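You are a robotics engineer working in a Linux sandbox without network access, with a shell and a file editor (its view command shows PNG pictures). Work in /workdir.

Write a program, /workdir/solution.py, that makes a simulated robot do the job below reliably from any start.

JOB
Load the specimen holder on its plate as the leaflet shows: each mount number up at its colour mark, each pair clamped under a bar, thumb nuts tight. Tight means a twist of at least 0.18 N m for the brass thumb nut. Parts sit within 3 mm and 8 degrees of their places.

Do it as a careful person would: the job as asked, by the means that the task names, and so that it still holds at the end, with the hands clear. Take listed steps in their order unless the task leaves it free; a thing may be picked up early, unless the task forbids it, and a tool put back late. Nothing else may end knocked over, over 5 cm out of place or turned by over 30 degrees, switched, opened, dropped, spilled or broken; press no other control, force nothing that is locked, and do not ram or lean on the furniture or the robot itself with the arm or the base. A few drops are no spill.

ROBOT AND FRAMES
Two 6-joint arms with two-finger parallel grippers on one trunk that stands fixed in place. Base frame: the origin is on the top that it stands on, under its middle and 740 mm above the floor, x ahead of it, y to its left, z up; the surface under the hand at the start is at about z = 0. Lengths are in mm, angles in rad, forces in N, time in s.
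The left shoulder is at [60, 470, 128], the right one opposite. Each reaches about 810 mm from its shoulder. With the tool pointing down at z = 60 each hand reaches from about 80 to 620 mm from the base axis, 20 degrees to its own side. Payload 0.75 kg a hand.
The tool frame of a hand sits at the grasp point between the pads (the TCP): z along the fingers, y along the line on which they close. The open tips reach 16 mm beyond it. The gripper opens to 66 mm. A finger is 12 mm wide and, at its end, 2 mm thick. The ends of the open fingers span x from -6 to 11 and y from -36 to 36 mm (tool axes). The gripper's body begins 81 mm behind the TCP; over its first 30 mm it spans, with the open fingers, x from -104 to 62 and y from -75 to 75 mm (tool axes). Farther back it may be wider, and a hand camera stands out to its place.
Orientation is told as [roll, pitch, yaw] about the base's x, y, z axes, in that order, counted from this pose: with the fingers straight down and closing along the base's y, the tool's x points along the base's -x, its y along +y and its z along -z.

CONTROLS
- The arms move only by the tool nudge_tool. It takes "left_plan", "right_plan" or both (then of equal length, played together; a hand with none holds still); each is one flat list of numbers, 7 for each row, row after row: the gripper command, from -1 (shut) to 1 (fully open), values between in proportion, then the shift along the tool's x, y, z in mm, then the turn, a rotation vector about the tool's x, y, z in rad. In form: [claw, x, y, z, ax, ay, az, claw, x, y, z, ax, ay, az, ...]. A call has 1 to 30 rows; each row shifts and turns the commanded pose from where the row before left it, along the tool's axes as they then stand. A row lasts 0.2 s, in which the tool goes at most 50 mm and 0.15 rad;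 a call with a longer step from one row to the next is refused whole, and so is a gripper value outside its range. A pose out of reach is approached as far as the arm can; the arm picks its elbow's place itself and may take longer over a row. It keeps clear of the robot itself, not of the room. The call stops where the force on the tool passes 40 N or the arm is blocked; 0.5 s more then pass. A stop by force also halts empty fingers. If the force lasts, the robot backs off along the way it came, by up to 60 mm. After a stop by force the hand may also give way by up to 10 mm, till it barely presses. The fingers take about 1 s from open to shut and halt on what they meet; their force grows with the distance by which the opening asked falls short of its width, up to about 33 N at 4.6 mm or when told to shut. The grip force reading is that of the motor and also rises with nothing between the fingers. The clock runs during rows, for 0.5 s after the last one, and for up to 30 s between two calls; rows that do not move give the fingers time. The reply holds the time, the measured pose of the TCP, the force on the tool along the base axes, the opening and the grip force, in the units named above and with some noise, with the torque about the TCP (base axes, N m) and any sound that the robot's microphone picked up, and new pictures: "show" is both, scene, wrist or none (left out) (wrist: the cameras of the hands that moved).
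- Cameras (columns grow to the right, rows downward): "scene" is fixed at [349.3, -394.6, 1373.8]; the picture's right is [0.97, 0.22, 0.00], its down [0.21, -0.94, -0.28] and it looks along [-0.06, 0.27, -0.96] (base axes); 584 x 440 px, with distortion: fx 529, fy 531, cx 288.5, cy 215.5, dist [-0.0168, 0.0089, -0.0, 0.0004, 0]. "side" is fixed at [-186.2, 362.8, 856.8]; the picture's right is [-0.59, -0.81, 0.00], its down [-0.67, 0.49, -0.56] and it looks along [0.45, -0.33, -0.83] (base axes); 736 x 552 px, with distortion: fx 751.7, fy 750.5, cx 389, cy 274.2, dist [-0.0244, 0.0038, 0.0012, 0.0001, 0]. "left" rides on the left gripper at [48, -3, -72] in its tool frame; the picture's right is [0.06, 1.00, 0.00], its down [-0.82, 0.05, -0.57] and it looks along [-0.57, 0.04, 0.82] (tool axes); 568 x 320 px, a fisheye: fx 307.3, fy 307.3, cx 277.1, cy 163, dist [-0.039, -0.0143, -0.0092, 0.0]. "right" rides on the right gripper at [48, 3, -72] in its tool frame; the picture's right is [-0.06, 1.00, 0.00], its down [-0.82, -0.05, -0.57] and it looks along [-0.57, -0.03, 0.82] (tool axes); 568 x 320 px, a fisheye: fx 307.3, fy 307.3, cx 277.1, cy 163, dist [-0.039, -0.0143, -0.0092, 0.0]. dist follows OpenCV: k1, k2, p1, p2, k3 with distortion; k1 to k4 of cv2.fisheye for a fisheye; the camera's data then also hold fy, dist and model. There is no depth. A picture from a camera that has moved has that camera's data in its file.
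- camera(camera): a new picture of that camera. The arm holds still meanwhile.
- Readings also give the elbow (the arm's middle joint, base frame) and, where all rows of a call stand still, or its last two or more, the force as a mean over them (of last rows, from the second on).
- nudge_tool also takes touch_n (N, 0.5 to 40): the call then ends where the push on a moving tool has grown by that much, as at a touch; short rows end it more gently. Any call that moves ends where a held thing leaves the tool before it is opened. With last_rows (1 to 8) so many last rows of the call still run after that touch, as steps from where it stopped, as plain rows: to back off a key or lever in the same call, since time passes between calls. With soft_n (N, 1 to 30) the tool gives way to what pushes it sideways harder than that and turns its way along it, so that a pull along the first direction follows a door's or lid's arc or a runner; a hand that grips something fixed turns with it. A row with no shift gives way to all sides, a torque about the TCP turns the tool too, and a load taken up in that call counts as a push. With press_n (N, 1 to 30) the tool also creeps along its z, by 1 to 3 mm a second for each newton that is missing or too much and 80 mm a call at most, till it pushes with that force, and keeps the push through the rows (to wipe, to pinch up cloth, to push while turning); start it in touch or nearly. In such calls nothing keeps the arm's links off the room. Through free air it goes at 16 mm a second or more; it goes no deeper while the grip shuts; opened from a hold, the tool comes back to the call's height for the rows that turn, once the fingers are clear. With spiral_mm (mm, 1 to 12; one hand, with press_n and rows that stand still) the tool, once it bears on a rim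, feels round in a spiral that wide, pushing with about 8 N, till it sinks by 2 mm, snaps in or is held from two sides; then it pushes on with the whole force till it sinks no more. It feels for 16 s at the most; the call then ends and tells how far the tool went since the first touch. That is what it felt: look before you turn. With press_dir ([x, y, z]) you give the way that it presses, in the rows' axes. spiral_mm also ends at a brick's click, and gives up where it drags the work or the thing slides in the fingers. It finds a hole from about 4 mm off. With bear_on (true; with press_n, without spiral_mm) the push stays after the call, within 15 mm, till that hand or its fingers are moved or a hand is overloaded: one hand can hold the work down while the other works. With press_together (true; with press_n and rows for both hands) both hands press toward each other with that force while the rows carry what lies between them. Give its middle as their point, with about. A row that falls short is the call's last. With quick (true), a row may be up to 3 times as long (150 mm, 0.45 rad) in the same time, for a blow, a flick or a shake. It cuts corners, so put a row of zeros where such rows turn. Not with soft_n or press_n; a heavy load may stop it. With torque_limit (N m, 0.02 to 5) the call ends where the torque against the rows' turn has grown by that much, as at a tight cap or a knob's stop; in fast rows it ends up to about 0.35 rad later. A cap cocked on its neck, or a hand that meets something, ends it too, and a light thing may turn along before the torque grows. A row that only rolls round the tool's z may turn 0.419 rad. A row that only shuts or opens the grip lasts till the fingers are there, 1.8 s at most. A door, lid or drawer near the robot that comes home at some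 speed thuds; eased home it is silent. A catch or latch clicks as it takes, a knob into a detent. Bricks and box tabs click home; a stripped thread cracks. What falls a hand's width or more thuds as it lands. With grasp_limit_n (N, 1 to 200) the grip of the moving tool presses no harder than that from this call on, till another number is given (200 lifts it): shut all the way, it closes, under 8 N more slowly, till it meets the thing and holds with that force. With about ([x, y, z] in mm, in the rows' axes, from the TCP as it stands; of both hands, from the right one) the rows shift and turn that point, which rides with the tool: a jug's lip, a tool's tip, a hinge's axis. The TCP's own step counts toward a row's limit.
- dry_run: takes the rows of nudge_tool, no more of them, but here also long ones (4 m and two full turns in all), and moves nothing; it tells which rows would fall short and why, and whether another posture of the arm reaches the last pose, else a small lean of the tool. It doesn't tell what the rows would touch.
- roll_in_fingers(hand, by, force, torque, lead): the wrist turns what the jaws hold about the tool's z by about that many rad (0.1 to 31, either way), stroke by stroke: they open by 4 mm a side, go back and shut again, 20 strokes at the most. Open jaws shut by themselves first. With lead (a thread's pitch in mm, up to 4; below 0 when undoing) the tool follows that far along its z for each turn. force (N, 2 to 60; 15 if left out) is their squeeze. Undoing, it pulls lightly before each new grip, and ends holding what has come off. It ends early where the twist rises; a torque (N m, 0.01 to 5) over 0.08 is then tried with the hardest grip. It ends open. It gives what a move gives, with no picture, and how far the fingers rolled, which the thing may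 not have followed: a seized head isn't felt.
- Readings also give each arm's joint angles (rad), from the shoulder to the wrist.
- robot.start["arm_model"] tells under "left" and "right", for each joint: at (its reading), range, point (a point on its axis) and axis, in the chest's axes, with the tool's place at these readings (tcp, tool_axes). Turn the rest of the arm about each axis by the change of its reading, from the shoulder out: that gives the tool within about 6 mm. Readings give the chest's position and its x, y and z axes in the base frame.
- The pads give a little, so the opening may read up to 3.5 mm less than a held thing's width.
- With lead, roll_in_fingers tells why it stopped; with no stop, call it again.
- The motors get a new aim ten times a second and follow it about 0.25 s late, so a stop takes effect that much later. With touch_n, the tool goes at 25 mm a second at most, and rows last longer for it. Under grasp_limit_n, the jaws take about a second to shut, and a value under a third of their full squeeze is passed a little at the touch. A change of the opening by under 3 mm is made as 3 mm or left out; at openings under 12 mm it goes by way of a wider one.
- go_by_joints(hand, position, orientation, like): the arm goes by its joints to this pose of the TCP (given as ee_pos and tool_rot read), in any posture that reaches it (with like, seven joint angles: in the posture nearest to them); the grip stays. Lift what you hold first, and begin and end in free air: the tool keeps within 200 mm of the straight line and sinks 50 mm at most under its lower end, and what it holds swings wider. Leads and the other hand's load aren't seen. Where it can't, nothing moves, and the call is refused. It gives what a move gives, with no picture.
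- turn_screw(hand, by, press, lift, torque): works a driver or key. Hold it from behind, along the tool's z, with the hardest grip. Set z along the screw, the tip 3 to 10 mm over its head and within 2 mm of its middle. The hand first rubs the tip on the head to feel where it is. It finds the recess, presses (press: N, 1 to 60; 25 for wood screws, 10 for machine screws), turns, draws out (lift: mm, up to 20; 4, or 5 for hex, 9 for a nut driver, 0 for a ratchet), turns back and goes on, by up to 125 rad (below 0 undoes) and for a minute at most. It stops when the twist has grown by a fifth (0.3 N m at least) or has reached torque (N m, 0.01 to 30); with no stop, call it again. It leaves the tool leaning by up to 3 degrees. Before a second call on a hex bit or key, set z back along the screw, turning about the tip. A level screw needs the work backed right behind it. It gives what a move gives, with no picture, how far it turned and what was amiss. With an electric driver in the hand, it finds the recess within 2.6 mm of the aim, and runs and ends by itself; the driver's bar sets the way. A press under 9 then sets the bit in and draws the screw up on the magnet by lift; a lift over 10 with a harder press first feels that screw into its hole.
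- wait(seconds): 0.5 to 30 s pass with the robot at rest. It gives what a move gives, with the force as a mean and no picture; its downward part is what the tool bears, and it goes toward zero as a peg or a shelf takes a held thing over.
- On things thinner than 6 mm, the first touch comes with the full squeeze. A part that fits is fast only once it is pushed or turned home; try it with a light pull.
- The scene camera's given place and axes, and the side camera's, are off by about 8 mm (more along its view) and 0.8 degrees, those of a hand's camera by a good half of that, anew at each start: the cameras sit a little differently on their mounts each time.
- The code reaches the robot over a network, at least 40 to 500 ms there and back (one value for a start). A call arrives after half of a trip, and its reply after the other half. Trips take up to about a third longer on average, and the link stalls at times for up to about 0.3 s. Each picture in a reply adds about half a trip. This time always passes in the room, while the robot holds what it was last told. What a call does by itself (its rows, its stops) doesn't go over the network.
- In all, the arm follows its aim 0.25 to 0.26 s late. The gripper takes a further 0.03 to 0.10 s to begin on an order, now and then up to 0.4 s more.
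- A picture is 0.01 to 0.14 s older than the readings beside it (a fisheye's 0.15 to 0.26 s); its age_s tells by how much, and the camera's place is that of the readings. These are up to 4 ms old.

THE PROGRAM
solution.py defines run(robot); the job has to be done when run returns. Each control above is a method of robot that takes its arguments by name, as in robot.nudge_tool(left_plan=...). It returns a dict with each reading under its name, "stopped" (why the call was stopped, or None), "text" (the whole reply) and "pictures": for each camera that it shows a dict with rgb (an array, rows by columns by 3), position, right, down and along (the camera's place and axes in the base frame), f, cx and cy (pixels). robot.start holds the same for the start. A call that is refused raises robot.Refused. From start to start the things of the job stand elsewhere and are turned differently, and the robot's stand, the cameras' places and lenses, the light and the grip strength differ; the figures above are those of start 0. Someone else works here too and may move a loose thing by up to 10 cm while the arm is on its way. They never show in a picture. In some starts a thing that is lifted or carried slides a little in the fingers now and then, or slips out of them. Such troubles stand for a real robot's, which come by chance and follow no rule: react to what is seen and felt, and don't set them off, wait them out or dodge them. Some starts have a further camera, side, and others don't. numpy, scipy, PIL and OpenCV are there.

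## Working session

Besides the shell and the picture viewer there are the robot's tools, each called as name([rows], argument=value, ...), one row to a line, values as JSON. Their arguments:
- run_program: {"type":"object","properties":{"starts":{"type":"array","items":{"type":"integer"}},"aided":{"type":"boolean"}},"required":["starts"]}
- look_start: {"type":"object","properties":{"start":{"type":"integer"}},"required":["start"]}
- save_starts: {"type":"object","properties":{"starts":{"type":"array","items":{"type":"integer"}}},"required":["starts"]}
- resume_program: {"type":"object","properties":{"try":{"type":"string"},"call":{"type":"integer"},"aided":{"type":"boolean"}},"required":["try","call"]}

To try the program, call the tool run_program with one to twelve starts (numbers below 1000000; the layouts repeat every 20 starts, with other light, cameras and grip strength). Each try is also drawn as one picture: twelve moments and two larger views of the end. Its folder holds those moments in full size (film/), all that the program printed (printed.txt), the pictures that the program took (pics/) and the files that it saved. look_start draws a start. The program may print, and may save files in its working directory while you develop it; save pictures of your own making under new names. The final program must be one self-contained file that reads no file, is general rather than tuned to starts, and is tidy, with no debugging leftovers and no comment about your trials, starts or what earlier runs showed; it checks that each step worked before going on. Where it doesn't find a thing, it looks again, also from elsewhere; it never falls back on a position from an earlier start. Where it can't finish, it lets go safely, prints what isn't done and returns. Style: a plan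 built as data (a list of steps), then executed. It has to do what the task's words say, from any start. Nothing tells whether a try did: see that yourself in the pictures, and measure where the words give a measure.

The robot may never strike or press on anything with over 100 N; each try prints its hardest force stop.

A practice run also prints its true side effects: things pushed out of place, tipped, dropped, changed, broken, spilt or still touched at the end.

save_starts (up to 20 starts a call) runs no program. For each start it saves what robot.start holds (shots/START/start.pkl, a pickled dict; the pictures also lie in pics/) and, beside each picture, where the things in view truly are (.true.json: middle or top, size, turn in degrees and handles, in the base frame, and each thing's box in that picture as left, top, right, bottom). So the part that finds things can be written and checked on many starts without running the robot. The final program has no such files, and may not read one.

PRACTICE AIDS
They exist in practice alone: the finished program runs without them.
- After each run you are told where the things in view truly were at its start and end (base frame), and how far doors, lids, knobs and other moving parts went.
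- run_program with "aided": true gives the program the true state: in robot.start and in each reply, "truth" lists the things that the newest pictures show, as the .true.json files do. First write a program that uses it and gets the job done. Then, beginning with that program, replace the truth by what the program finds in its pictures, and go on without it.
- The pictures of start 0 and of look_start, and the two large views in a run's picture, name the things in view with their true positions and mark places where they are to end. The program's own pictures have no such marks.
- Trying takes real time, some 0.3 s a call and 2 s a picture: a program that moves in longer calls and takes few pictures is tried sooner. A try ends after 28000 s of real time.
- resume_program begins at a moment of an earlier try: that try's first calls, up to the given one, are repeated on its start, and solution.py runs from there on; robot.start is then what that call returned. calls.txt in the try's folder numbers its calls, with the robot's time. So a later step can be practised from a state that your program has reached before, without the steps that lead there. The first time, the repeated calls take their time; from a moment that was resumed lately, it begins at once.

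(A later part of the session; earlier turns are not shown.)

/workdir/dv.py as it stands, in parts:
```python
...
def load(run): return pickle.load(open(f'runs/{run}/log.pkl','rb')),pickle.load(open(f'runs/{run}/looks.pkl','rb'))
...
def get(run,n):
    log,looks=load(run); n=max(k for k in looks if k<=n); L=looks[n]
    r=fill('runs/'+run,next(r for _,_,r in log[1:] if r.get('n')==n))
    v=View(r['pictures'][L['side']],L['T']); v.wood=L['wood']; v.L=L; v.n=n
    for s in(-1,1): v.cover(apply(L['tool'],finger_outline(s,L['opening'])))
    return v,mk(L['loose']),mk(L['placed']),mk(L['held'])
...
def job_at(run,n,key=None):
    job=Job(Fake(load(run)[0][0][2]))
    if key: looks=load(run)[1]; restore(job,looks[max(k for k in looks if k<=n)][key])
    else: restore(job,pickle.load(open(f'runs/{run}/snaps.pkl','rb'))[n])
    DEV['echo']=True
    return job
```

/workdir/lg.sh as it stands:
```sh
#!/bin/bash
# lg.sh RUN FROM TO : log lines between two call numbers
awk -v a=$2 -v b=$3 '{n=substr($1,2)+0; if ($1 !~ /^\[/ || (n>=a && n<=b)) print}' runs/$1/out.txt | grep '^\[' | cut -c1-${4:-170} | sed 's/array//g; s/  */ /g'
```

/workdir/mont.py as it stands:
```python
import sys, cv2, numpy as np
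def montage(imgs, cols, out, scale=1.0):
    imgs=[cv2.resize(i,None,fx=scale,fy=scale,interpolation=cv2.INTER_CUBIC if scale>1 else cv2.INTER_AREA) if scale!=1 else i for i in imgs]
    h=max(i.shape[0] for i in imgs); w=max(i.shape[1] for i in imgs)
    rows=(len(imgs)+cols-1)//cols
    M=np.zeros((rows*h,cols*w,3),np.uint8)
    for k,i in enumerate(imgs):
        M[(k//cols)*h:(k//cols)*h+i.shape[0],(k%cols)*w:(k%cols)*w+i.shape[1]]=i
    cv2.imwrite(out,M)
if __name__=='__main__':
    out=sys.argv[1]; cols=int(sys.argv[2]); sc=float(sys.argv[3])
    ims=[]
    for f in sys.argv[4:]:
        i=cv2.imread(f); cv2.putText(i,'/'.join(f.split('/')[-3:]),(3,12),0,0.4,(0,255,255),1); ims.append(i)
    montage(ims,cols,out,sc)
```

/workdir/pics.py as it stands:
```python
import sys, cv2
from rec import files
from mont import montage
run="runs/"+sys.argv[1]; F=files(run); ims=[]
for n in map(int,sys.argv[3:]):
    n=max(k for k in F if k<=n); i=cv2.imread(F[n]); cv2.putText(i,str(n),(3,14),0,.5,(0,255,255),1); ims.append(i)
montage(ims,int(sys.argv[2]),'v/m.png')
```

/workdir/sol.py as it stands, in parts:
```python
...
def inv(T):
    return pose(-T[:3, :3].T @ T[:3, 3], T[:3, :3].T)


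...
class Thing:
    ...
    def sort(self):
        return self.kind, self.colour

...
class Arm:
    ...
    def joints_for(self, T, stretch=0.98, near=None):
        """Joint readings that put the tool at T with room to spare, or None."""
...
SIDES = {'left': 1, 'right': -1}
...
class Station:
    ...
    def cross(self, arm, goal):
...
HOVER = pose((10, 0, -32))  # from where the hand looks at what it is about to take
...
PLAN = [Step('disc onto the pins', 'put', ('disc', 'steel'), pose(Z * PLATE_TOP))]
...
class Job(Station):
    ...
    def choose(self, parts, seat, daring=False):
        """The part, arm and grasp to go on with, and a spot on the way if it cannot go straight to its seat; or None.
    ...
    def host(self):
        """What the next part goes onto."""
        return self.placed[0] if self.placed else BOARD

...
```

run_program(starts=[4000,4001,4003,4006,4009,4013,4014,4017], aided=true)

```text
start 4000: the program ran to its end; ended at 809 s after 390 calls; force stops 0; side effects: none; picture: runs/036_start4000/film.png
truly, at the start (base frame, mm): six-place holder disc middle [320.0, 160.0, 41.0], turned -90.0 degrees; red bolt section mount middle [254.0, -186.0, 23.0], turned -54.0 degrees; red bolt section mount middle [424.0, -277.0, 23.0], turned 18.0 degrees; mount clamp bar middle [265.0, 300.0, 25.0], turned -90.0 degrees; green bolt section mount middle [357.0, -225.0, 23.0], turned -34.0 degrees; green bolt section mount middle [248.0, -335.0, 23.0], turned -45.0 degrees; mount clamp bar middle [320.0, 300.0, 25.0], turned -90.0 degrees; black bolt section mount middle [380.0, -165.0, 23.0], turned 109.0 degrees; black bolt section mount middle [270.0, -235.0, 23.0], turned -90.0 degrees; mount clamp bar middle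 [375.0, 300.0, 25.0], turned -90.0 degrees; brass thumb nut middle [231.0, -418.0, 20.0], turned -14.0 degrees; brass thumb nut middle [320.0, -365.0, 20.0], turned -90.0 degrees; brass thumb nut middle [419.0, -410.0, 20.0], turned -91.0 degrees; loading plate middle [320.0, -35.0, 26.0], turned -90.0 degrees; specimen holder work board middle [310.0, -35.0, 10.0], turned -90.0 degrees; specimen holder leaflet middle [545.0, -35.0, 133.0], turned -90.0 degrees
truly, at the end (base frame, mm): six-place holder disc middle [320.0, -35.0, 45.0], turned -90.0 degrees; red bolt section mount middle [281.0, -12.0, 38.0], turned -10.0 degrees; red bolt section mount middle [281.0, -57.0, 38.0], turned -72.0 degrees; mount clamp bar middle [281.0, -35.0, 54.0], turned -91.0 degrees; green bolt section mount middle [319.0, -80.0, 38.0], turned -20.0 degrees; green bolt section mount middle [358.0, -57.0, 38.0], turned -60.0 degrees; mount clamp bar middle [339.0, -69.0, 54.0], turned -151.0 degrees; black bolt section mount middle [359.0, -12.0, 38.0], turned 62.0 degrees; black bolt section mount middle [320.0, 10.0, 38.0], turned -136.0 degrees; mount clamp bar middle [339.0, -1.0, 54.0], turned -30.0 degrees; brass thumb nut middle [339.0, -69.0, 72.0], turned -168.0 degrees; brass thumb nut middle [340.0, -1.0, 72.0], turned 141.0 degrees; brass thumb nut middle [281.0, -35.0, 72.0], turned 176.0 degrees; orange cloth middle [279.0, -532.0, 22.0], its own corners [[346.0, -505.0, 17.0], [326.0, -617.0, 22.0], [333.0, -561.0, 52.0], [242.0, -446.0, 1.0]], 22% lying open; loading plate middle [320.0, -35.0, 26.0], turned -90.0 degrees; specimen holder work board middle [310.0, -35.0, 10.0], turned -90.0 degrees
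nut onto the stud over the red pair: injected drop
nut onto the stud over the red pair: injected drop
nut onto the stud over the green pair: injected drop
nut onto the stud over the green pair: injected drop
nut onto the stud over the black pair: injected drop
nut onto the stud over the black pair: injected drop

start 4001: the program ran to its end; ended at 969 s after 444 calls; force stops 0; side effects: none; picture: runs/036_start4001/film.png
truly, at the start (base frame, mm): six-place holder disc middle [320.0, 260.0, 41.0], turned -90.0 degrees; red bolt section mount middle [301.0, -57.0, 23.0], turned -46.0 degrees; red bolt section mount middle [363.0, -214.0, 23.0], turned 38.0 degrees; mount clamp bar middle [265.0, 400.0, 25.0], turned -90.0 degrees; green bolt section mount middle [360.0, -135.0, 23.0], turned -90.0 degrees; green bolt section mount middle [251.0, -192.0, 23.0], turned 7.0 degrees; mount clamp bar middle [320.0, 400.0, 25.0], turned -90.0 degrees; black bolt section mount middle [366.0, -86.0, 23.0], turned -108.0 degrees; black bolt section mount middle [270.0, -135.0, 23.0], turned -90.0 degrees; mount clamp bar middle [375.0, 400.0, 25.0], turned -90.0 degrees; brass thumb nut middle [260.0, -265.0, 20.0], turned -90.0 degrees; brass thumb nut middle [337.0, -284.0, 20.0], turned -55.0 degrees; brass thumb nut middle [426.0, -271.0, 20.0], turned 126.0 degrees; orange cloth middle [279.0, -432.0, 22.0], its own corners [[346.0, -405.0, 17.0], [326.0, -517.0, 22.0], [333.0, -461.0, 52.0], [242.0, -346.0, 1.0]], 22% lying open; specimen holder leaflet middle [545.0, 65.0, 133.0], turned -90.0 degrees
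truly, at the end (base frame, mm): six-place holder disc middle [320.0, 65.0, 45.0], turned -90.0 degrees; red bolt section mount middle [280.0, 88.0, 38.0], turned -44.0 degrees; red bolt section mount middle [280.0, 43.0, 38.0], turned 69.0 degrees; mount clamp bar middle [281.0, 66.0, 54.0], turned -89.0 degrees; green bolt section mount middle [319.0, 20.0, 38.0], turned -77.0 degrees; green bolt section mount middle [358.0, 43.0, 38.0], turned 68.0 degrees; mount clamp bar middle [340.0, 99.0, 54.0], turned -29.0 degrees; black bolt section mount middle [358.0, 88.0, 38.0], turned -66.0 degrees; black bolt section mount middle [319.0, 111.0, 38.0], turned -15.0 degrees; mount clamp bar middle [339.0, 31.0, 54.0], turned 31.0 degrees; brass thumb nut middle [281.0, 65.0, 72.0], turned 157.0 degrees; brass thumb nut middle [339.0, 99.0, 72.0], turned -35.0 degrees; brass thumb nut middle [339.0, 31.0, 72.0], turned 28.0 degrees; orange cloth middle [279.0, -432.0, 22.0], its own corners [[346.0, -405.0, 17.0], [326.0, -517.0, 22.0], [333.0, -461.0, 52.0], [242.0, -346.0, 1.0]], 22% lying open; specimen holder work board middle [310.0, 65.0, 10.0], turned -90.0 degrees; loading plate middle [320.0, 65.0, 26.0], turned -90.0 degrees
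nut onto the stud over the red pair: injected drop
nut onto the stud over the red pair: injected drop
nut onto the stud over the green pair: injected drop
nut onto the stud over the green pair: injected drop
nut onto the stud over the black pair: injected drop
nut onto the stud over the black pair: injected drop

start 4003: the program ran to its end; ended at 958 s after 395 calls; force stops 0; side effects: none; picture: runs/036_start4003/film.png
truly, at the start (base frame, mm): six-place holder disc middle [320.0, 160.0, 41.0], turned -90.0 degrees; red bolt section mount middle [264.0, -168.0, 23.0], turned -166.0 degrees; red bolt section mount middle [427.0, -307.0, 23.0], turned 118.0 degrees; mount clamp bar middle [265.0, 300.0, 25.0], turned -90.0 degrees; green bolt section mount middle [359.0, -206.0, 23.0], turned 12.0 degrees; green bolt section mount middle [305.0, -309.0, 23.0], turned -115.0 degrees; mount clamp bar middle [320.0, 300.0, 25.0], turned -90.0 degrees; black bolt section mount middle [366.0, -157.0, 23.0], turned -7.0 degrees; black bolt section mount middle [296.0, -226.0, 23.0], turned -77.0 degrees; mount clamp bar middle [375.0, 300.0, 25.0], turned -90.0 degrees; brass thumb nut middle [214.0, -372.0, 20.0], turned -61.0 degrees; brass thumb nut middle [336.0, -393.0, 20.0], turned 100.0 degrees; brass thumb nut middle [409.0, -448.0, 13.0], turned -2.0 degrees; loading plate middle [320.0, -35.0, 26.0], turned -90.0 degrees; specimen holder work board middle [310.0, -35.0, 10.0], turned -90.0 degrees; specimen holder leaflet middle [545.0, -35.0, 133.0], turned -90.0 degrees
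truly, at the end (base frame, mm): six-place holder disc middle [320.0, -35.0, 45.0], turned -90.0 degrees; red bolt section mount middle [282.0, -12.0, 38.0], turned -122.0 degrees; red bolt section mount middle [281.0, -57.0, 38.0], turned -155.0 degrees; mount clamp bar middle [282.0, -35.0, 54.0], turned -90.0 degrees; green bolt section mount middle [360.0, -57.0, 38.0], turned -21.0 degrees; green bolt section mount middle [321.0, -79.0, 38.0], turned -90.0 degrees; mount clamp bar middle [341.0, -68.0, 54.0], turned -151.0 degrees; black bolt section mount middle [320.0, 11.0, 38.0], turned -60.0 degrees; black bolt section mount middle [359.0, -12.0, 38.0], turned -4.0 degrees; mount clamp bar middle [340.0, -1.0, 54.0], turned -31.0 degrees; brass thumb nut middle [281.0, -35.0, 72.0], turned -165.0 degrees; brass thumb nut middle [340.0, -68.0, 72.0], turned 118.0 degrees; brass thumb nut middle [340.0, -1.0, 72.0], turned -116.0 degrees; orange cloth middle [279.0, -532.0, 22.0], its own corners [[346.0, -505.0, 17.0], [326.0, -617.0, 22.0], [333.0, -561.0, 52.0], [242.0, -446.0, 1.0]], 22% lying open; loading plate middle [320.0, -35.0, 26.0], turned -90.0 degrees; specimen holder work board middle [310.0, -35.0, 10.0], turned -90.0 degrees
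nut onto the stud over the red pair: injected drop
nut onto the stud over the red pair: injected drop
nut onto the stud over the green pair: injected drop
nut onto the stud over the green pair: injected drop
nut onto the stud over the black pair: injected drop
nut onto the stud over the black pair: injected drop

start 4006: the program ran to its end; ended at 949 s after 392 calls; force stops 0; side effects: none; picture: runs/036_start4006/film.png
truly, at the start (base frame, mm): six-place holder disc middle [320.0, 160.0, 41.0], turned -90.0 degrees; red bolt section mount middle [247.0, -169.0, 23.0], turned -116.0 degrees; red bolt section mount middle [409.0, -270.0, 23.0], turned 109.0 degrees; mount clamp bar middle [265.0, 300.0, 25.0], turned -90.0 degrees; green bolt section mount middle [360.0, -235.0, 23.0], turned -90.0 degrees; green bolt section mount middle [270.0, -295.0, 23.0], turned -90.0 degrees; mount clamp bar middle [320.0, 300.0, 25.0], turned -90.0 degrees; black bolt section mount middle [360.0, -175.0, 23.0], turned -90.0 degrees; black bolt section mount middle [270.0, -235.0, 23.0], turned -90.0 degrees; mount clamp bar middle [375.0, 300.0, 25.0], turned -90.0 degrees; brass thumb nut middle [301.0, -377.0, 20.0], turned 51.0 degrees; brass thumb nut middle [317.0, -316.0, 20.0], turned 104.0 degrees; brass thumb nut middle [407.0, -351.0, 20.0], turned -147.0 degrees; loading plate middle [320.0, -35.0, 26.0], turned -90.0 degrees; specimen holder work board middle [310.0, -35.0, 10.0], turned -90.0 degrees; specimen holder leaflet middle [545.0, -35.0, 133.0], turned -90.0 degrees
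truly, at the end (base frame, mm): six-place holder disc middle [320.0, -36.0, 45.0], turned -90.0 degrees; red bolt section mount middle [281.0, -13.0, 38.0], turned -70.0 degrees; red bolt section mount middle [281.0, -58.0, 38.0], turned 169.0 degrees; mount clamp bar middle [340.0, -2.0, 54.0], turned -29.0 degrees; green bolt section mount middle [359.0, -58.0, 38.0], turned -105.0 degrees; green bolt section mount middle [320.0, -81.0, 38.0], turned -73.0 degrees; mount clamp bar middle [281.0, -36.0, 54.0], turned -89.0 degrees; black bolt section mount middle [359.0, -13.0, 38.0], turned -134.0 degrees; black bolt section mount middle [320.0, 9.0, 38.0], turned -12.0 degrees; mount clamp bar middle [340.0, -70.0, 54.0], turned -150.0 degrees; brass thumb nut middle [340.0, -69.0, 72.0], turned -60.0 degrees; brass thumb nut middle [340.0, -2.0, 72.0], turned -48.0 degrees; brass thumb nut middle [281.0, -36.0, 72.0], turned 138.0 degrees; orange cloth middle [279.0, -532.0, 22.0], its own corners [[346.0, -505.0, 17.0], [326.0, -617.0, 22.0], [333.0, -561.0, 52.0], [242.0, -446.0, 1.0]], 22% lying open; loading plate middle [320.0, -35.0, 26.0], turned -90.0 degrees; specimen holder work board middle [310.0, -35.0, 10.0], turned -90.0 degrees
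nut onto the stud over the red pair: injected drop
nut onto the stud over the red pair: injected drop
nut onto the stud over the green pair: injected drop
nut onto the stud over the green pair: injected drop
nut onto the stud over the black pair: injected drop
nut onto the stud over the black pair: injected drop

start 4009: the program ran to its end; ended at 823 s after 405 calls; force stops 0; side effects: none; picture: runs/036_start4009/film.png
truly, at the start (base frame, mm): six-place holder disc middle [320.0, 160.0, 41.0], turned -90.0 degrees; red bolt section mount middle [270.0, -175.0, 23.0], turned -90.0 degrees; red bolt section mount middle [362.0, -282.0, 23.0], turned -177.0 degrees; mount clamp bar middle [265.0, 300.0, 25.0], turned -90.0 degrees; green bolt section mount middle [360.0, -235.0, 23.0], turned -90.0 degrees; green bolt section mount middle [267.0, -306.0, 23.0], turned -123.0 degrees; mount clamp bar middle [320.0, 300.0, 25.0], turned -90.0 degrees; black bolt section mount middle [387.0, -162.0, 23.0], turned 14.0 degrees; black bolt section mount middle [270.0, -235.0, 23.0], turned -90.0 degrees; mount clamp bar middle [375.0, 300.0, 25.0], turned -90.0 degrees; brass thumb nut middle [222.0, -403.0, 20.0], turned -176.0 degrees; brass thumb nut middle [305.0, -384.0, 20.0], turned -148.0 degrees; brass thumb nut middle [382.0, -335.0, 20.0], turned -55.0 degrees; loading plate middle [320.0, -35.0, 26.0], turned -90.0 degrees; specimen holder work board middle [310.0, -35.0, 10.0], turned -90.0 degrees; specimen holder leaflet middle [545.0, -35.0, 133.0], turned -90.0 degrees
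truly, at the end (base frame, mm): six-place holder disc middle [320.0, -36.0, 45.0], turned -90.0 degrees; red bolt section mount middle [281.0, -13.0, 38.0], turned -46.0 degrees; red bolt section mount middle [281.0, -57.0, 38.0], turned -148.0 degrees; mount clamp bar middle [281.0, -35.0, 54.0], turned -90.0 degrees; green bolt section mount middle [320.0, -80.0, 38.0], turned -76.0 degrees; green bolt section mount middle [359.0, -58.0, 38.0], turned -158.0 degrees; mount clamp bar middle [340.0, -69.0, 54.0], turned -152.0 degrees; black bolt section mount middle [320.0, 10.0, 38.0], turned -45.0 degrees; black bolt section mount middle [359.0, -13.0, 38.0], turned -18.0 degrees; mount clamp bar middle [339.0, -1.0, 54.0], turned -29.0 degrees; brass thumb nut middle [281.0, -36.0, 72.0], turned 63.0 degrees; brass thumb nut middle [339.0, -69.0, 72.0], turned 143.0 degrees; brass thumb nut middle [339.0, -2.0, 72.0], turned 148.0 degrees; orange cloth middle [279.0, -532.0, 22.0], its own corners [[346.0, -505.0, 17.0], [326.0, -617.0, 22.0], [333.0, -561.0, 52.0], [242.0, -446.0, 1.0]], 22% lying open; loading plate middle [320.0, -35.0, 26.0], turned -90.0 degrees; specimen holder work board middle [310.0, -35.0, 10.0], turned -90.0 degrees
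disc onto the pins: the left arm was stopped (stopped in row 6 (left hand): the held thing left the tool; the commanded pose is now the measured one)
nut onto the stud over the red pair: injected drop
nut onto the stud over the red pair: injected drop
nut onto the stud over the green pair: injected drop
nut onto the stud over the green pair: injected drop
nut onto the stud over the black pair: injected drop
nut onto the stud over the black pair: injected drop

start 4013: the program ran to its end; ended at 799 s after 361 calls; force stops 0; side effects: none; picture: runs/036_start4013/film.png
truly, at the start (base frame, mm): six-place holder disc middle [320.0, 210.0, 41.0], turned -90.0 degrees; red bolt section mount middle [302.0, -119.0, 23.0], turned 81.0 degrees; red bolt section mount middle [378.0, -258.0, 23.0], turned -139.0 degrees; mount clamp bar middle [265.0, 350.0, 25.0], turned -90.0 degrees; green bolt section mount middle [360.0, -185.0, 23.0], turned -90.0 degrees; green bolt section mount middle [270.0, -245.0, 23.0], turned -90.0 degrees; mount clamp bar middle [320.0, 350.0, 25.0], turned -90.0 degrees; black bolt section mount middle [360.0, -125.0, 23.0], turned -90.0 degrees; black bolt section mount middle [270.0, -185.0, 23.0], turned -90.0 degrees; mount clamp bar middle [375.0, 350.0, 25.0], turned -90.0 degrees; brass thumb nut middle [224.0, -300.0, 20.0], turned -180.0 degrees; brass thumb nut middle [345.0, -366.0, 20.0], turned -22.0 degrees; brass thumb nut middle [421.0, -320.0, 20.0], turned 139.0 degrees; orange cloth middle [279.0, -482.0, 22.0], its own corners [[346.0, -455.0, 17.0], [326.0, -567.0, 22.0], [333.0, -511.0, 52.0], [242.0, -396.0, 1.0]], 22% lying open; specimen holder leaflet middle [545.0, 15.0, 133.0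], turned -90.0 degrees
truly, at the end (base frame, mm): six-place holder disc middle [320.0, 15.0, 45.0], turned -90.0 degrees; red bolt section mount middle [281.0, -7.0, 38.0], turned 83.0 degrees; red bolt section mount middle [281.0, 38.0, 38.0], turned -64.0 degrees; mount clamp bar middle [281.0, 14.0, 54.0], turned -90.0 degrees; green bolt section mount middle [359.0, -7.0, 38.0], turned -114.0 degrees; green bolt section mount middle [321.0, -30.0, 38.0], turned -68.0 degrees; mount clamp bar middle [340.0, -19.0, 54.0], turned 30.0 degrees; black bolt section mount middle [359.0, 37.0, 38.0], turned -44.0 degrees; black bolt section mount middle [320.0, 60.0, 38.0], turned 164.0 degrees; mount clamp bar middle [340.0, 49.0, 54.0], turned -30.0 degrees; brass thumb nut middle [281.0, 15.0, 72.0], turned 57.0 degrees; brass thumb nut middle [340.0, 49.0, 72.0], turned -178.0 degrees; brass thumb nut middle [340.0, -19.0, 72.0], turned 74.0 degrees; orange cloth middle [279.0, -482.0, 22.0], its own corners [[346.0, -455.0, 17.0], [326.0, -567.0, 22.0], [333.0, -511.0, 52.0], [242.0, -396.0, 1.0]], 22% lying open; specimen holder work board middle [310.0, 15.0, 10.0], turned -90.0 degrees; loading plate middle [320.0, 15.0, 26.0], turned -90.0 degrees
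nut onto the stud over the red pair: injected drop
nut onto the stud over the red pair: injected drop
nut onto the stud over the green pair: injected drop
nut onto the stud over the green pair: injected drop
nut onto the stud over the black pair: injected drop
nut onto the stud over the black pair: injected drop

start 4014: the program ran to its end; ended at 1962 s after 751 calls; force stops 0; side effects: none; picture: runs/036_start4014/film.png
truly, at the start (base frame, mm): six-place holder disc middle [320.0, 160.0, 41.0], turned -90.0 degrees; red bolt section mount middle [270.0, -175.0, 23.0], turned -90.0 degrees; red bolt section mount middle [455.0, -301.0, 11.0], turned 29.0 degrees; mount clamp bar middle [265.0, 300.0, 25.0], turned -90.0 degrees; green bolt section mount middle [390.0, -226.0, 23.0], turned 6.0 degrees; green bolt section mount middle [298.0, -295.0, 23.0], turned 176.0 degrees; mount clamp bar middle [320.0, 300.0, 25.0], turned -90.0 degrees; black bolt section mount middle [360.0, -175.0, 23.0], turned -90.0 degrees; black bolt section mount middle [288.0, -235.0, 23.0], turned 151.0 degrees; mount clamp bar middle [375.0, 300.0, 25.0], turned -90.0 degrees; brass thumb nut middle [293.0, -406.0, 20.0], turned 0.0 degrees; brass thumb nut middle [320.0, -365.0, 20.0], turned -90.0 degrees; brass thumb nut middle [451.0, -425.0, 10.0], turned 93.0 degrees; loading plate middle [320.0, -35.0, 26.0], turned -90.0 degrees; specimen holder work board middle [310.0, -35.0, 10.0], turned -90.0 degrees; specimen holder leaflet middle [545.0, -35.0, 133.0], turned -90.0 degrees
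truly, at the end (base frame, mm): six-place holder disc middle [320.0, -35.0, 45.0], turned -90.0 degrees; red bolt section mount middle [281.0, -13.0, 38.0], turned -43.0 degrees; red bolt section mount middle [281.0, -57.0, 38.0], turned -92.0 degrees; mount clamp bar middle [340.0, -69.0, 54.0], turned -149.0 degrees; green bolt section mount middle [359.0, -57.0, 38.0], turned -40.0 degrees; green bolt section mount middle [320.0, -80.0, 38.0], turned -168.0 degrees; mount clamp bar middle [340.0, -1.0, 54.0], turned -29.0 degrees; black bolt section mount middle [359.0, -13.0, 38.0], turned -135.0 degrees; black bolt section mount middle [320.0, 10.0, 38.0], turned -118.0 degrees; mount clamp bar middle [281.0, -35.0, 54.0], turned -90.0 degrees; brass thumb nut middle [340.0, -69.0, 72.0], turned -103.0 degrees; brass thumb nut middle [281.0, -35.0, 72.0], turned -165.0 degrees; brass thumb nut middle [568.0, -310.0, 13.0], turned 76.0 degrees; orange cloth middle [277.0, -527.0, 18.0], its own corners [[341.0, -497.0, 16.0], [329.0, -617.0, 23.0], [339.0, -568.0, 28.0], [239.0, -442.0, 1.0]], 23% lying open; loading plate middle [320.0, -35.0, 26.0], turned -90.0 degrees; specimen holder work board middle [310.0, -35.0, 10.0], turned -90.0 degrees
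nut onto the stud over the red pair: injected drop
nut onto the stud over the red pair: injected drop
nut onto the stud over the green pair: injected drop
nut onto the stud over the green pair: injected drop
  [468] nudge_tool stopped: None ['right hand out of reach, approached as far as the arm can']
nut onto the stud over the green pair: the right arm was stopped (out of reach)
  [738] nudge_tool stopped: None ['right hand out of reach, approached as far as the arm can']
nut onto the stud over the black pair: the right arm was stopped (out of reach)
  [742] nudge_tool stopped: None ['right hand out of reach, approached as far as the arm can']
nut onto the stud over the black pair: the right arm was stopped (out of reach)
  [745] nudge_tool stopped: None ['right hand out of reach, approached as far as the arm can']
nut onto the stud over the black pair: the right arm was stopped (out of reach)
  [748] nudge_tool stopped: None ['right hand out of reach, approached as far as the arm can']
nut onto the stud over the black pair: the right arm was stopped (out of reach)
Not done: nut onto the stud over the black pair

start 4017: the program ran to its end; ended at 978 s after 422 calls; force stops 0; side effects: none; picture: runs/036_start4017/film.png
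truly, at the start (base frame, mm): six-place holder disc middle [320.0, 160.0, 41.0], turned -90.0 degrees; red bolt section mount middle [270.0, -175.0, 23.0], turned -90.0 degrees; red bolt section mount middle [433.0, -297.0, 23.0], turned -76.0 degrees; mount clamp bar middle [265.0, 300.0, 25.0], turned -90.0 degrees; green bolt section mount middle [405.0, -236.0, 23.0], turned 118.0 degrees; green bolt section mount middle [246.0, -302.0, 23.0], turned -40.0 degrees; mount clamp bar middle [320.0, 300.0, 25.0], turned -90.0 degrees; black bolt section mount middle [391.0, -160.0, 23.0], turned -156.0 degrees; black bolt section mount middle [270.0, -235.0, 23.0], turned -90.0 degrees; mount clamp bar middle [375.0, 300.0, 25.0], turned -90.0 degrees; brass thumb nut middle [207.0, -356.0, 20.0], turned 26.0 degrees; brass thumb nut middle [315.0, -375.0, 20.0], turned 141.0 degrees; brass thumb nut middle [378.0, -325.0, 20.0], turned -107.0 degrees; orange cloth middle [279.0, -532.0, 22.0], its own corners [[346.0, -505.0, 17.0], [326.0, -617.0, 22.0], [333.0, -561.0, 52.0], [242.0, -446.0, 1.0]], 22% lying open
truly, at the end (base frame, mm): six-place holder disc middle [320.0, -34.0, 45.0], turned -90.0 degrees; red bolt section mount middle [281.0, -11.0, 38.0], turned -30.0 degrees; red bolt section mount middle [281.0, -57.0, 38.0], turned -94.0 degrees; mount clamp bar middle [281.0, -34.0, 54.0], turned -89.0 degrees; green bolt section mount middle [359.0, -57.0, 38.0], turned 58.0 degrees; green bolt section mount middle [319.0, -79.0, 38.0], turned -28.0 degrees; mount clamp bar middle [339.0, -68.0, 54.0], turned -150.0 degrees; black bolt section mount middle [320.0, 11.0, 38.0], turned -96.0 degrees; black bolt section mount middle [359.0, -12.0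, 38.0], turned -16.0 degrees; mount clamp bar middle [340.0, 0.0, 54.0], turned -29.0 degrees; brass thumb nut middle [281.0, -34.0, 72.0], turned -56.0 degrees; brass thumb nut middle [340.0, -1.0, 72.0], turned -58.0 degrees; brass thumb nut middle [339.0, -68.0, 72.0], turned -132.0 degrees; orange cloth middle [279.0, -532.0, 22.0], its own corners [[346.0, -505.0, 17.0], [326.0, -617.0, 22.0], [333.0, -561.0, 52.0], [242.0, -446.0, 1.0]], 22% lying open; loading plate middle [320.0, -34.0, 26.0], turned -90.0 degrees; specimen holder work board middle [310.0, -35.0, 10.0], turned -90.0 degrees
nut onto the stud over the red pair: injected drop
nut onto the stud over the red pair: injected drop
nut onto the stud over the green pair: injected drop
nut onto the stud over the green pair: injected drop
nut onto the stud over the black pair: injected drop
nut onto the stud over the black pair: injected drop
```

```bash
cd /workdir; grep -h "choose" runs/036_*/out.txt | awk '{print $0}' | grep -v "\] 0 hand 0 lean 0 False" | sed 's/  */ /g' | cut -c1-120 | tail -50; grep -v "look \|loose \|host " runs/036_start4014/out.txt | cut -c1-200 | sed 's/array//g; s/  */ /g' | awk '{n=substr($1,2)+0; if (n>=300) print}' | grep -v crossed | head -90
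```

```text
[38 116] choose left [ -0.32 194.87 20.48] 0 hand 12 lean 12 False
[197 452] choose left [ 55.84 334.89 24.99] 0 hand 0 lean 0 [-111. 80. 17.]
[307 724] choose right [ -19.37 -339.91 20.09] 3 hand 3 lean 0 False
[335 794] choose right [ 6.73 -175.49 20.06] 3 hand 3 lean 0 False
[346 816] choose right [ 9.89 -213.27 19.5 ] 180 hand 40 lean 140 [ 25. -220. 19.5]
[360 851] choose right [ 25.13 -219.34 25.19] 90 hand 50 lean 40 [ 25. -240. 19.5]
[38 101] choose left [ -0.05 194.9 20.51] 0 hand 12 lean 12 False
[49 124] choose left [ -0.79 196.22 20.59] 0 hand 12 lean 12 False
[190 358] choose left [ 0.12 335.07 25. ] 0 hand 0 lean 0 [-111. 80. 17.]
[276 532] choose right [ -13.64 -348.07 19.85] 3 hand 3 lean 0 False
[298 577] choose right [ -13.11 -335.05 20.23] 4 hand 4 lean 0 False
[315 614] choose right [ 84.75 -331.3 19.5 ] 180 hand 40 lean 140 [ 70. -320. 19.5]
[329 651] choose right [ 80.78 -329.47 20.23] 175 hand 35 lean 140 [ 70. -320. 19.5]
[343 691] choose right [ 57.71 -309.35 19.58] 180 hand 40 lean 140 [ 70. -300. 19.5]
[357 723] choose right [ 68.72 -303.64 26.95] 91 hand 51 lean 40 [ 70. -320. 19.5]
[134 280] choose right [ 40.71 -140.54 22.95] 0 hand 12 lean 12 False
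[154 319] choose right [ -50.76 -199.45 22.98] 0 hand 12 lean 12 False
[225 475] choose right [ -96.47 -315.04 20.22] 4 hand 4 lean 0 False
[264 568] choose right [ 90.69 -313.81 19.99] 3 hand 3 lean 0 False
[286 616] choose right [ 81.9 -297.84 20.37] 4 hand 4 lean 0 False
[302 653] choose right [ 25.31 -381.78 19.47] 0 hand 0 lean 0 [-111. -60. 19.5]
[314 682] choose right [ 2.1 -325.26 19.5 ] 0 hand 0 lean 0 [-111. -60. 19.5]
[327 713] choose right [ -58.19 -185.64 19.49] 0 hand 0 lean 0 [-111. -60. 19.5]
[38 111] choose left [ -0.38 195.2 20.31] 0 hand 12 lean 12 False
[189 410] choose left [-55.11 334.48 24.99] 0 hand 0 lean 0 [-111. 80. 17.]
[263 583] choose right [ -1.77 -318.9 20.12] 4 hand 4 lean 0 False
[295 667] choose right [ 130.19 -389.95 11.53] 27 hand 27 lean 0 False
[463 1079] choose right [ -0.14 -509.26 12.9 ] 90 hand 50 lean 40 [ 25. -340. 19.5]
[465 1089] choose right [ -37.05 -350.35 24.92] 90 hand 42 lean 50 [ -20. -340. 19.5]
[470 1117] choose right [ -37.05 -350.35 24.92] 90 hand 33 lean 60 [ -20. -340. 19.5]
[663 1585] choose right [ -19.07 -438.9 13.8 ] 68 hand 38 lean 30 [ -20. -340. 19.5]
[690 1680] choose right [ -47.88 -427.53 16.68] 120 hand 40 lean 80 [ -65. -340. 19.5]
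[703 1740] choose right [ -32.04 -438.16 12.9 ] 90 hand 33 lean 60 [ -20. -340. 19.5]
[709 1770] choose right [ -25.76 -544.42 12.89] 90 hand 50 lean 40 [ -20. -340. 19.5]
[724 1831] choose right [ -21.66 -519.19 12.9 ] 90 hand 50 lean 40 [ -20. -340. 19.5]
[737 1887] choose right [-109.76 -431.33 12.9 ] 90 hand 40 lean 50 [ -65. -340. 19.5]
[740 1904] choose right [-109.76 -431.33 12.9 ] 90 hand 40 lean 50 [ -65. -340. 19.5]
[744 1921] choose right [-109.76 -431.33 12.9 ] 90 hand 40 lean 50 [ -65. -340. 19.5]
[747 1940] choose right [-109.76 -431.33 12.9 ] 90 hand 40 lean 50 [ -65. -340. 19.5]
[38 113] choose left [ -0.04 194.96 20.41] 0 hand 12 lean 12 False
[193 413] choose left [ 0.64 335.02 24.99] 0 hand 0 lean 0 [-111. 80. 17.]
[262 563] choose right [-112.87 -316.01 20.65] 3 hand 3 lean 0 False
[282 605] choose right [ 55.87 -286.26 21.32] 5 hand 5 lean 0 False
[294 635] choose right [ 18.34 -246.03 21.59] 4 hand 4 lean 0 False
[307 662] choose right [ 19.92 -246.09 19.6 ] 180 hand 40 lean 140 [ 25. -240. 19.5]
[321 706] choose right [ 25.12 -239.14 24.99] 90 hand 50 lean 40 [ 25. -240. 19.5]
[352 790] choose right [ 8.87 -372.96 19.56] 180 hand 40 lean 140 [ -20. -340. 19.5]
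[364 822] choose right [ 6.57 -374.1 19.26] 4 hand 4 lean 0 False
[375 852] choose right [ 9.57 -269.31 19.48] 180 hand 40 lean 140 [ 25. -260. 19.5]
[389 888] choose right [ 31.52 -255.23 25.26] 90 hand 50 lean 40 [ 25. -280. 19.5]
[300 683] gripped 24.8 32.8
[302 690] DROP nut [ 127.88 -383.49 128.4 ]
[302 690] TROUBLE injected drop None
[304 693] STEP nut onto the stud over the green pair
[304 693] MARK
[325 754] found nut brass [ -37.11 -352.33 24.91] 90 0.74
[327 759] found nut brass [ -41.51 -346.68 24.91] 90 0.74
[329 764] found nut brass [ -36.32 -351.05 24.91] 90 0.79
[387 901] found nut brass [ -37.79 -352.52 24.92] 90 0.8
[393 916] found nut brass [ -37.1 -352.68 24.92] 90 0.74
[463 1079] found nut brass [ -37.05 -350.35 24.92] 90 0.83
[463 1079] found nut brass [ -0.14 -509.26 12.9 ] 90 0.59
[463 1079] choose right [ -0.14 -509.26 12.9 ] 90 hand 50 lean 40 [ 25. -340. 19.5]
[465 1089] forget nut brass [ -0.14 -509.26 12.9 ] 0.31
[465 1089] pick nut brass [ -0.14 -509.26 12.9 ] 0.59 change [0. 0. 0.] [0. 0. 0.] ('true', ([ -37., -352., 25.]), -53.0, 90)
[465 1089] choose right [ -37.05 -350.35 24.92] 90 hand 42 lean 50 [ -20. -340. 19.5]
[468 1114] TROUBLE the right arm was stopped (out of reach) None
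[470 1117] STEP nut onto the stud over the green pair
[470 1117] MARK
[470 1117] choose right [ -37.05 -350.35 24.92] 90 hand 33 lean 60 [ -20. -340. 19.5]
[473 1140] pick nut brass [ -38.19 -353.2 26.83] 0.8 change [-1.14 -2.84 1.91] [-0. -1.41 -3.94] ('true', ([ -37., -352., 25.]), -53.0, 90)
[475 1145] at [ 0.22 -0.17 0.33]
[476 1147] gripped 24.5 33.5
[478 1153] held [0.93, 0.87] [-0.11 0.01 0.33] [-0.08 -1.31 -0.34] at [-2.97 -0.02 13.72]
[479 1156] lower 8 [ 0.71 -0.45 6.42] [ 0.17 0.03 -0.09] [-1.7, -0.8, 0.4]
[480 1158] lower 3 [ 0.34 -0.19 2.48] [-0.31 0.37 0.25] [-0.1, -0.5, 0.8]
[481 1159] lower -1.5 [ 0.32 -0.15 0.84] [-0.1 0.03 0.21] [3.6, 2.0, 10.8]
[481 1159] set down [ -19.68 -340.15 22.35] 18 ('true', ([ -21., -341., 21.]), 26.0, 11)
[484 1163] choose right [ -18.13 -340.11 19.61] 0 hand 0 lean 0 False
[486 1168] pick nut brass [ -19.41 -340.14 21.32] 0.8 change [-1.29 -0.03 1.71] [-1.18 1.93 -0.82] ('true', ([ -19., -340., 20.]), 26.0, 0)
[488 1172] at [ 0.59 -0.06 0.61]
[489 1173] gripped 24.5 33.1
[492 1186] held [0.89, 0.84] [-0.2 0.05 0.07] [ 0.25 0.11 -0. ] at [-0.36 0.05 12.74]
[493 1188] lower 15 [ 0.67 -0.33 16.83] [ 0.04 -0.16 0.21] [2.8, 4.0, -1.3]
[494 1190] lower 12.5 [ 0.02 1.07 12.22] [ 0.1 -0. -0.3] [-0.6, -2.1, -1.1]
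[495 1191] lower 10.5 [ 0.98 0.35 11.54] [-0.01 -0.31 0.11] [1.3, 3.2, -0.2]
[496 1192] lower 9.5 [ 0.79 -0.66 10.03] [ 0.04 0.1 -0.07] [-1.1, -1.4, -1.0]
[497 1194] lower 9 [0.12 0.39 9.83] [ 0.25 -0.05 -0.07] [-0.5, -0.6, -0.4]
[498 1195] lower 4.5 [0.56 0.45 6.74] [ 0.1 -0.26 0. ] [-1.3, -0.5, 9.6]
[499 1199] first 6.736782802690442 [0.32 0.6 5.34] [-0.1, 0.6, 8.3] -0.00025082808032683793 ('true', ([ 20., -34., 72.]), -103.0, 0)
[502 1202] sits nut 70 0.91 [-0.36 -0.07 -0.81] [ 2.15 0.8 -0.17] ('true', ([ 20., -34., 72.]), -103.0, 0)
[502 1202] STEP nut onto the stud over the black pair
[502 1202] MARK
[663 1585] found nut brass [ -19.07 -438.9 13.8 ] 68 0.63
[663 1585] choose right [ -19.07 -438.9 13.8 ] 68 hand 38 lean 30 [ -20. -340. 19.5]
[666 1604] forget nut brass [ -19.07 -438.9 13.8 ] 0.08
[666 1604] pick nut brass [ -19.07 -438.9 13.8 ] 0.63 change [0. 0. 0.] [0. 0. 0.] ('true', ([ 248., -275., 13.]), 76.0, 90)
[690 1680] found nut brass [ -47.88 -427.53 16.68] 120 0.64
[690 1680] choose right [ -47.88 -427.53 16.68] 120 hand 40 lean 80 [ -65. -340. 19.5]
[692 1698] forget nut brass [ -47.88 -427.53 16.68] 0.09
[692 1698] pick nut brass [ -47.88 -427.53 16.68] 0.64 change [0. 0. 0.] [0. 0. 0.] ('true', ([ 248., -275., 13.]), 76.0, 90)
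[703 1740] found nut brass [ -32.04 -438.16 12.9 ] 90 0.64
[703 1740] choose right [ -32.04 -438.16 12.9 ] 90 hand 33 lean 60 [ -20. -340. 19.5]
[705 1754] forget nut brass [ -32.04 -438.16 12.9 ] 0.43
[705 1754] pick nut brass [ -32.04 -438.16 12.9 ] 0.64 change [0. 0. 0.] [0. 0. 0.] ('true', ([ 248., -275., 13.]), 76.0, 90)
[709 1770] found nut brass [ -25.76 -544.42 12.89] 90 0.61
[709 1770] choose right [ -25.76 -544.42 12.89] 90 hand 50 lean 40 [ -20. -340. 19.5]
[712 1784] forget nut brass [ -25.76 -544.42 12.89] 0.25
[712 1784] pick nut brass [ -25.76 -544.42 12.89] 0.61 change [0. 0. 0.] [0. 0. 0.] ('true', ([ 248., -275., 13.]), 76.0, 90)
[724 1831] found nut brass [ -21.66 -519.19 12.9 ] 90 0.6
[724 1831] choose right [ -21.66 -519.19 12.9 ] 90 hand 50 lean 40 [ -20. -340. 19.5]
[727 1846] forget nut brass [ -21.66 -519.19 12.9 ] 0.27
[727 1846] pick nut brass [ -21.66 -519.19 12.9 ] 0.6 change [0. 0. 0.] [0. 0. 0.] ('true', ([ 248., -275., 13.]), 76.0, 90)
[737 1887] found nut brass [-109.76 -431.33 12.9 ] 90 0.59
[737 1887] choose right [-109.76 -431.33 12.9 ] 90 hand 40 lean 50 [ -65. -340. 19.5]
[738 1900] TROUBLE the right arm was stopped (out of reach) None
[740 1904] STEP nut onto the stud over the black pair
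[740 1904] MARK
[740 1904] choose right [-109.76 -431.33 12.9 ] 90 hand 40 lean 50 [ -65. -340. 19.5]
[742 1918] TROUBLE the right arm was stopped (out of reach) None
[744 1921] STEP nut onto the stud over the black pair
[744 1921] MARK
[744 1921] choose right [-109.76 -431.33 12.9 ] 90 hand 40 lean 50 [ -65. -340. 19.5]
[745 1936] TROUBLE the right arm was stopped (out of reach) None
[747 1940] STEP nut onto the stud over the black pair
[747 1940] MARK
[747 1940] choose right [-109.76 -431.33 12.9 ] 90 hand 40 lean 50 [ -65. -340. 19.5]
[748 1954] TROUBLE the right arm was stopped (out of reach) None
[751 1962] END cpu 343
```

```bash
cd /workdir && ./lg.sh 036_start4014 465 470 200; cat > n21.py <<'E'
from dv import *
log=load('036_start4014')[0]
for name,a,r in log[1:]:
    if r.get('n') in (466,467,468,738,742,745,748): print(r['n'],name,len(a.get('right_plan',[]))//7,r['right_ee_pos'] if 'right_ee_pos' in r else '',r.get('right_tool_rot'),r.get('right_joint angles'),[l for l in r['text'].split('\n') if 'reach' in l or 'stop' in l])
job=job_at('036_start4014',465,'after'); step=PLAN[12]; parts=[t for t in job.loose if t.kind=='nut']
seat=job.host().T@[s for s in PLAN if s.name=='nut onto the stud over the green pair'][0].seat
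part,arm,grasp,spot=job.choose(parts,seat); T=part.T@grasp@HOVER
print(inv(arm.base)@T, arm.joints_for(T)); arm.drive=lambda j,t:print(np.array(j)[::6]); arm.grip=38; job.cross(arm,T)
E
python n21.py; python pics.py 036_start4014 2 463 738
```

```text
[465 1089] look right 71 0.54 [-0.9 0.26 -0.73] [ 0.25 -0.44 0.17]
[465 1089] forget nut brass [ -0.14 -509.26 12.9 ] 0.31
[465 1089] pick nut brass [ -0.14 -509.26 12.9 ] 0.59 change [0. 0. 0.] [0. 0. 0.] ('true', ([ -37., -352., 25.]), -53.0, 90)
[465 1089] choose right [ -37.05 -350.35 24.92] 90 hand 42 lean 50 [ -20. -340. 19.5]
[468 1114] TROUBLE the right arm was stopped (out of reach) None
[470 1117] STEP nut onto the stud over the green pair
[470 1117] MARK
[470 1117] choose right [ -37.05 -350.35 24.92] 90 hand 33 lean 60 [ -20. -340. 19.5]
466 nudge_tool 30 [319.2, -528.0, 112.8] [0.717, -0.291, 0.489] [-0.602, 0.106, 0.0, 2.039, 0.518, 1.585, -1.354] []
467 nudge_tool 30 [275.4, -412.8, 112.0] [-0.283, 0.693, -2.552] [-0.375, -0.529, 0.0, 2.651, 0.864, 1.059, 1.614] []
468 nudge_tool 13 [274.2, -408.1, 84.6] [-0.374, 0.665, -2.725] [-0.353, -0.471, 0.0, 2.735, 0.96, 0.939, 1.621] ["right hand out of reach, approached as far as the arm can: row 10 (row 10: the arm would meet the robot's body; short by 7.0 mm and 0.0 rad)"]
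738 nudge_tool 30 [198.5, -454.1, 97.8] [-0.08, 0.653, 2.0] [1.018, -0.588, 0.0, 2.7, -0.59, 1.393, -0.792] ["right hand out of reach, approached as far as the arm can: row 29 (row 29: the arm would meet the robot's body; short by 2.0 mm and 0.052 rad)"]
742 nudge_tool 21 [186.5, -440.7, 92.8] [-0.145, -0.689, -0.693] [1.22, -0.555, 0.0, 2.724, -0.583, 1.426, 2.187] ["right hand out of reach, approached as far as the arm can: row 15 (row 15: the arm would meet the robot's body; short by 4.0 mm and 0.0 rad)"]
745 nudge_tool 30 [182.8, -437.3, 106.4] [-0.69, -0.113, 0.519] [1.25, -0.59, 0.0, 2.69, -0.562, 1.496, 0.946] ["right hand out of reach, approached as far as the arm can: row 20 (row 20: the arm would meet the robot's body; short by 1.0 mm and 0.087 rad)"]
748 nudge_tool 28 [184.2, -437.6, 96.9] [-0.162, -0.684, -0.662] [1.241, -0.562, 0.0, 2.71, -0.571, 1.45, 2.164] ["right hand out of reach, approached as far as the arm can: row 17 (row 17: the arm would meet the robot's body; short by 3.0 mm and 0.07 rad)"]
[[   0.7     0.61    0.38  274.  ]
 [   0.36   -0.75    0.56 -409.69]
 [   0.62   -0.26   -0.74   62.56]
 [   0.      0.      0.      1.  ]] [-0.35 -0.39  2.77  1.04  0.88  1.51]
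[[-0.63  0.52  1.77  0.39  1.67 -2.72]
 [-0.63  0.39  1.72  0.4   1.83 -2.65]
 [-0.63  0.36  1.73  0.41  1.85 -2.58]
 [-0.62  0.3   1.8   0.43  1.78 -2.3 ]
 [-0.61  0.21  1.92  0.47  1.68 -1.84]
 [-0.6   0.09  2.07  0.53  1.56 -1.25]
 [-0.58 -0.05  2.22  0.61  1.44 -0.59]
 [-0.54 -0.19  2.37  0.69  1.32  0.09]
 [-0.49 -0.33  2.5   0.77  1.21  0.73]
 [-0.43 -0.45  2.6   0.84  1.12  1.28]
 [-0.37 -0.53  2.66  0.87  1.05  1.66]
 [-0.35 -0.55  2.68  0.9   1.02  1.75]]
  crossed 188 110 [  65.19 -173.48  -31.5 ]
```

View /workdir/runs/036_start4014/film.png

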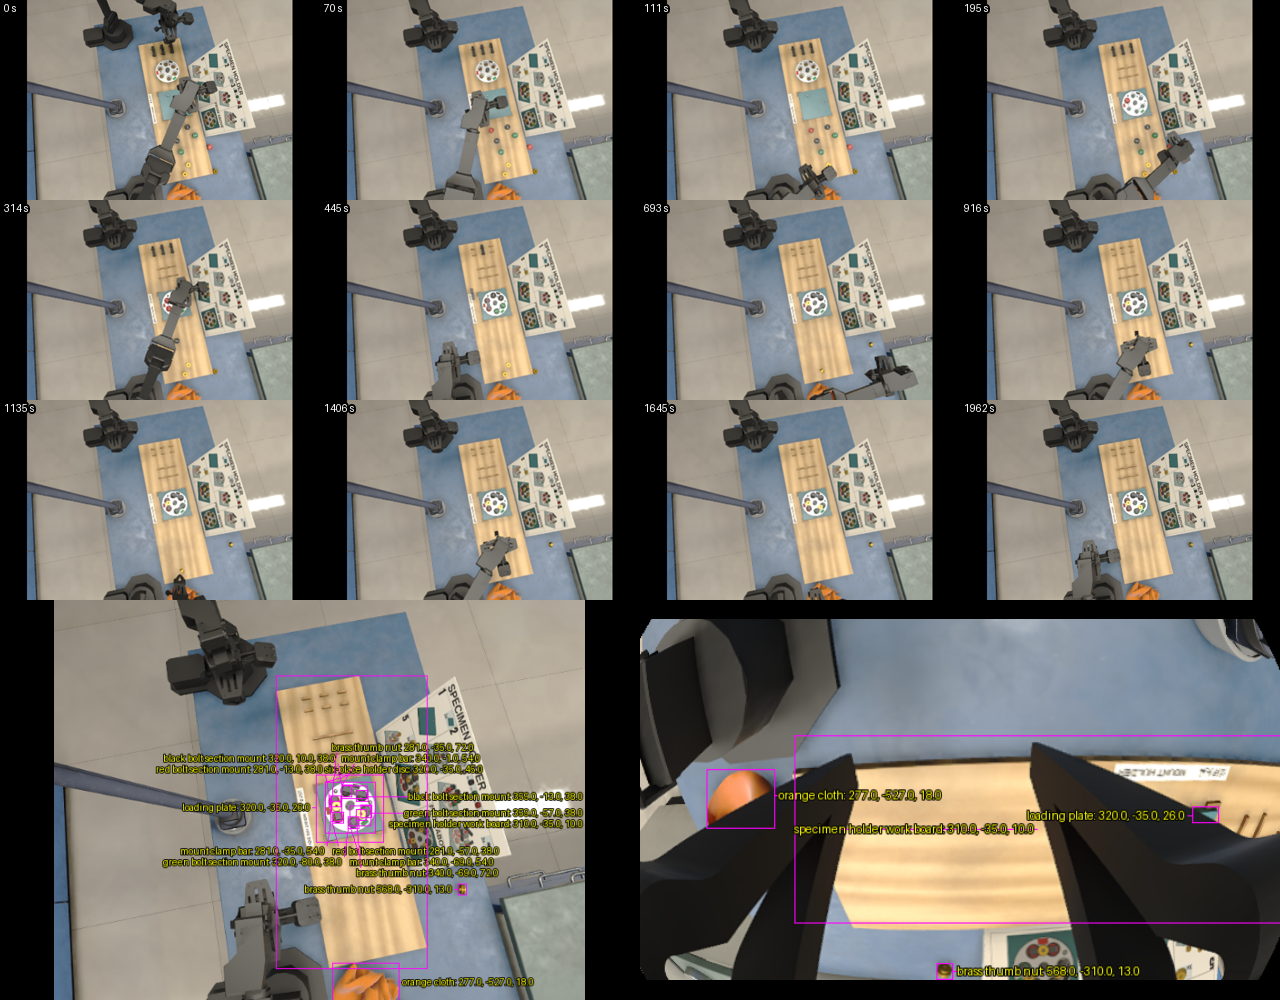

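```bash
cd /workdir && cat > n22.py <<'E'
from dv import *
S=[]
for d in sorted(glob.glob('runs/03[0-36]_*')):
    log=pickle.load(open(d+'/log.pkl','rb'))
    for name,a,r in log[1:]:
        for side in SIDES:
            if side+'_plan' in a and side+'_joint angles' in r:
                q=r[side+'_joint angles']
                if q[3]>2.55: S.append((q[3],q[5],q[1],d[5:],r['n'],side,r[side+'_ee_pos'],'body' in r['text']))
S.sort(reverse=True); print(len(S), Counter(s[3] for s in S))
seen=set()
for s in S:
    if (s[3],s[4]//6) not in seen and len(seen)<30: seen.add((s[3],s[4]//6)); print(s)
E
python n22.py
```

```text
69 Counter({'036_start4014': 22, '030_start19': 8, '036_start4009': 8, '036_start4017': 8, '030_start20': 4, '036_start4000': 4, '030_start27': 4, '036_start4003': 4, '030_start24': 4, '030_start28': 3})
(2.747, 0.681, -0.305, '036_start4014', 476, 'right', [277.0, -394.0, 37.9], False)
(2.74, 0.939, -0.469, '036_start4014', 469, 'right', [274.1, -408.0, 84.1], False)
(2.724, 1.426, -0.555, '036_start4014', 742, 'right', [186.5, -440.7, 92.8], True)
(2.71, 1.45, -0.562, '036_start4014', 749, 'right', [184.2, -437.8, 96.9], False)
(2.66, 0.853, -0.379, '030_start19', 274, 'right', [205.9, -375.9, 33.8], False)
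(2.651, 1.059, -0.529, '036_start4014', 467, 'right', [275.4, -412.8, 112.0], False)
(2.651, 0.826, -0.367, '036_start4009', 264, 'right', [222.9, -390.4, 33.2], False)
(2.651, 0.826, -0.367, '036_start4009', 263, 'right', [223.1, -390.3, 33.3], False)
(2.649, 0.833, -0.36, '030_start20', 486, 'right', [232.1, -418.3, 32.4], False)
(2.649, 0.833, -0.363, '030_start20', 485, 'right', [232.6, -418.3, 33.1], False)
(2.648, 0.838, -0.363, '036_start4000', 304, 'right', [232.1, -419.1, 33.3], False)
(2.637, 0.864, -0.356, '036_start4009', 253, 'right', [223.5, -399.4, 34.3], False)
(2.632, 1.587, -0.578, '036_start4014', 750, 'right', [171.1, -424.1, 120.3], False)
(2.628, 0.885, -0.368, '036_start4009', 251, 'right', [224.4, -400.6, 38.9], False)
(2.627, 0.829, -0.333, '036_start4017', 256, 'right', [206.1, -353.2, 33.0], False)
(2.62, 0.901, -0.332, '030_start19', 284, 'right', [202.7, -367.3, 34.5], False)
(2.616, 0.831, -0.318, '036_start4017', 267, 'right', [206.4, -349.6, 32.8], False)
(2.608, 0.824, -0.297, '030_start27', 415, 'right', [220.7, -361.9, 31.1], False)
(2.599, 0.846, -0.311, '030_start27', 413, 'right', [221.5, -362.1, 35.7], False)
(2.594, 1.035, -0.468, '036_start4003', 241, 'right', [203.3, -380.1, 65.0], False)
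(2.583, 0.831, -0.284, '030_start24', 619, 'right', [249.5, -408.3, 33.1], False)
(2.574, 0.85, -0.291, '030_start24', 617, 'right', [250.3, -408.3, 36.9], False)
(2.571, 0.846, -0.264, '030_start28', 243, 'right', [208.1, -336.9, 32.0], False)
(2.569, 1.084, -0.445, '030_start19', 280, 'right', [193.3, -369.5, 67.6], False)
(2.562, 1.014, -0.421, '036_start4017', 263, 'right', [196.5, -349.5, 65.1], False)
```

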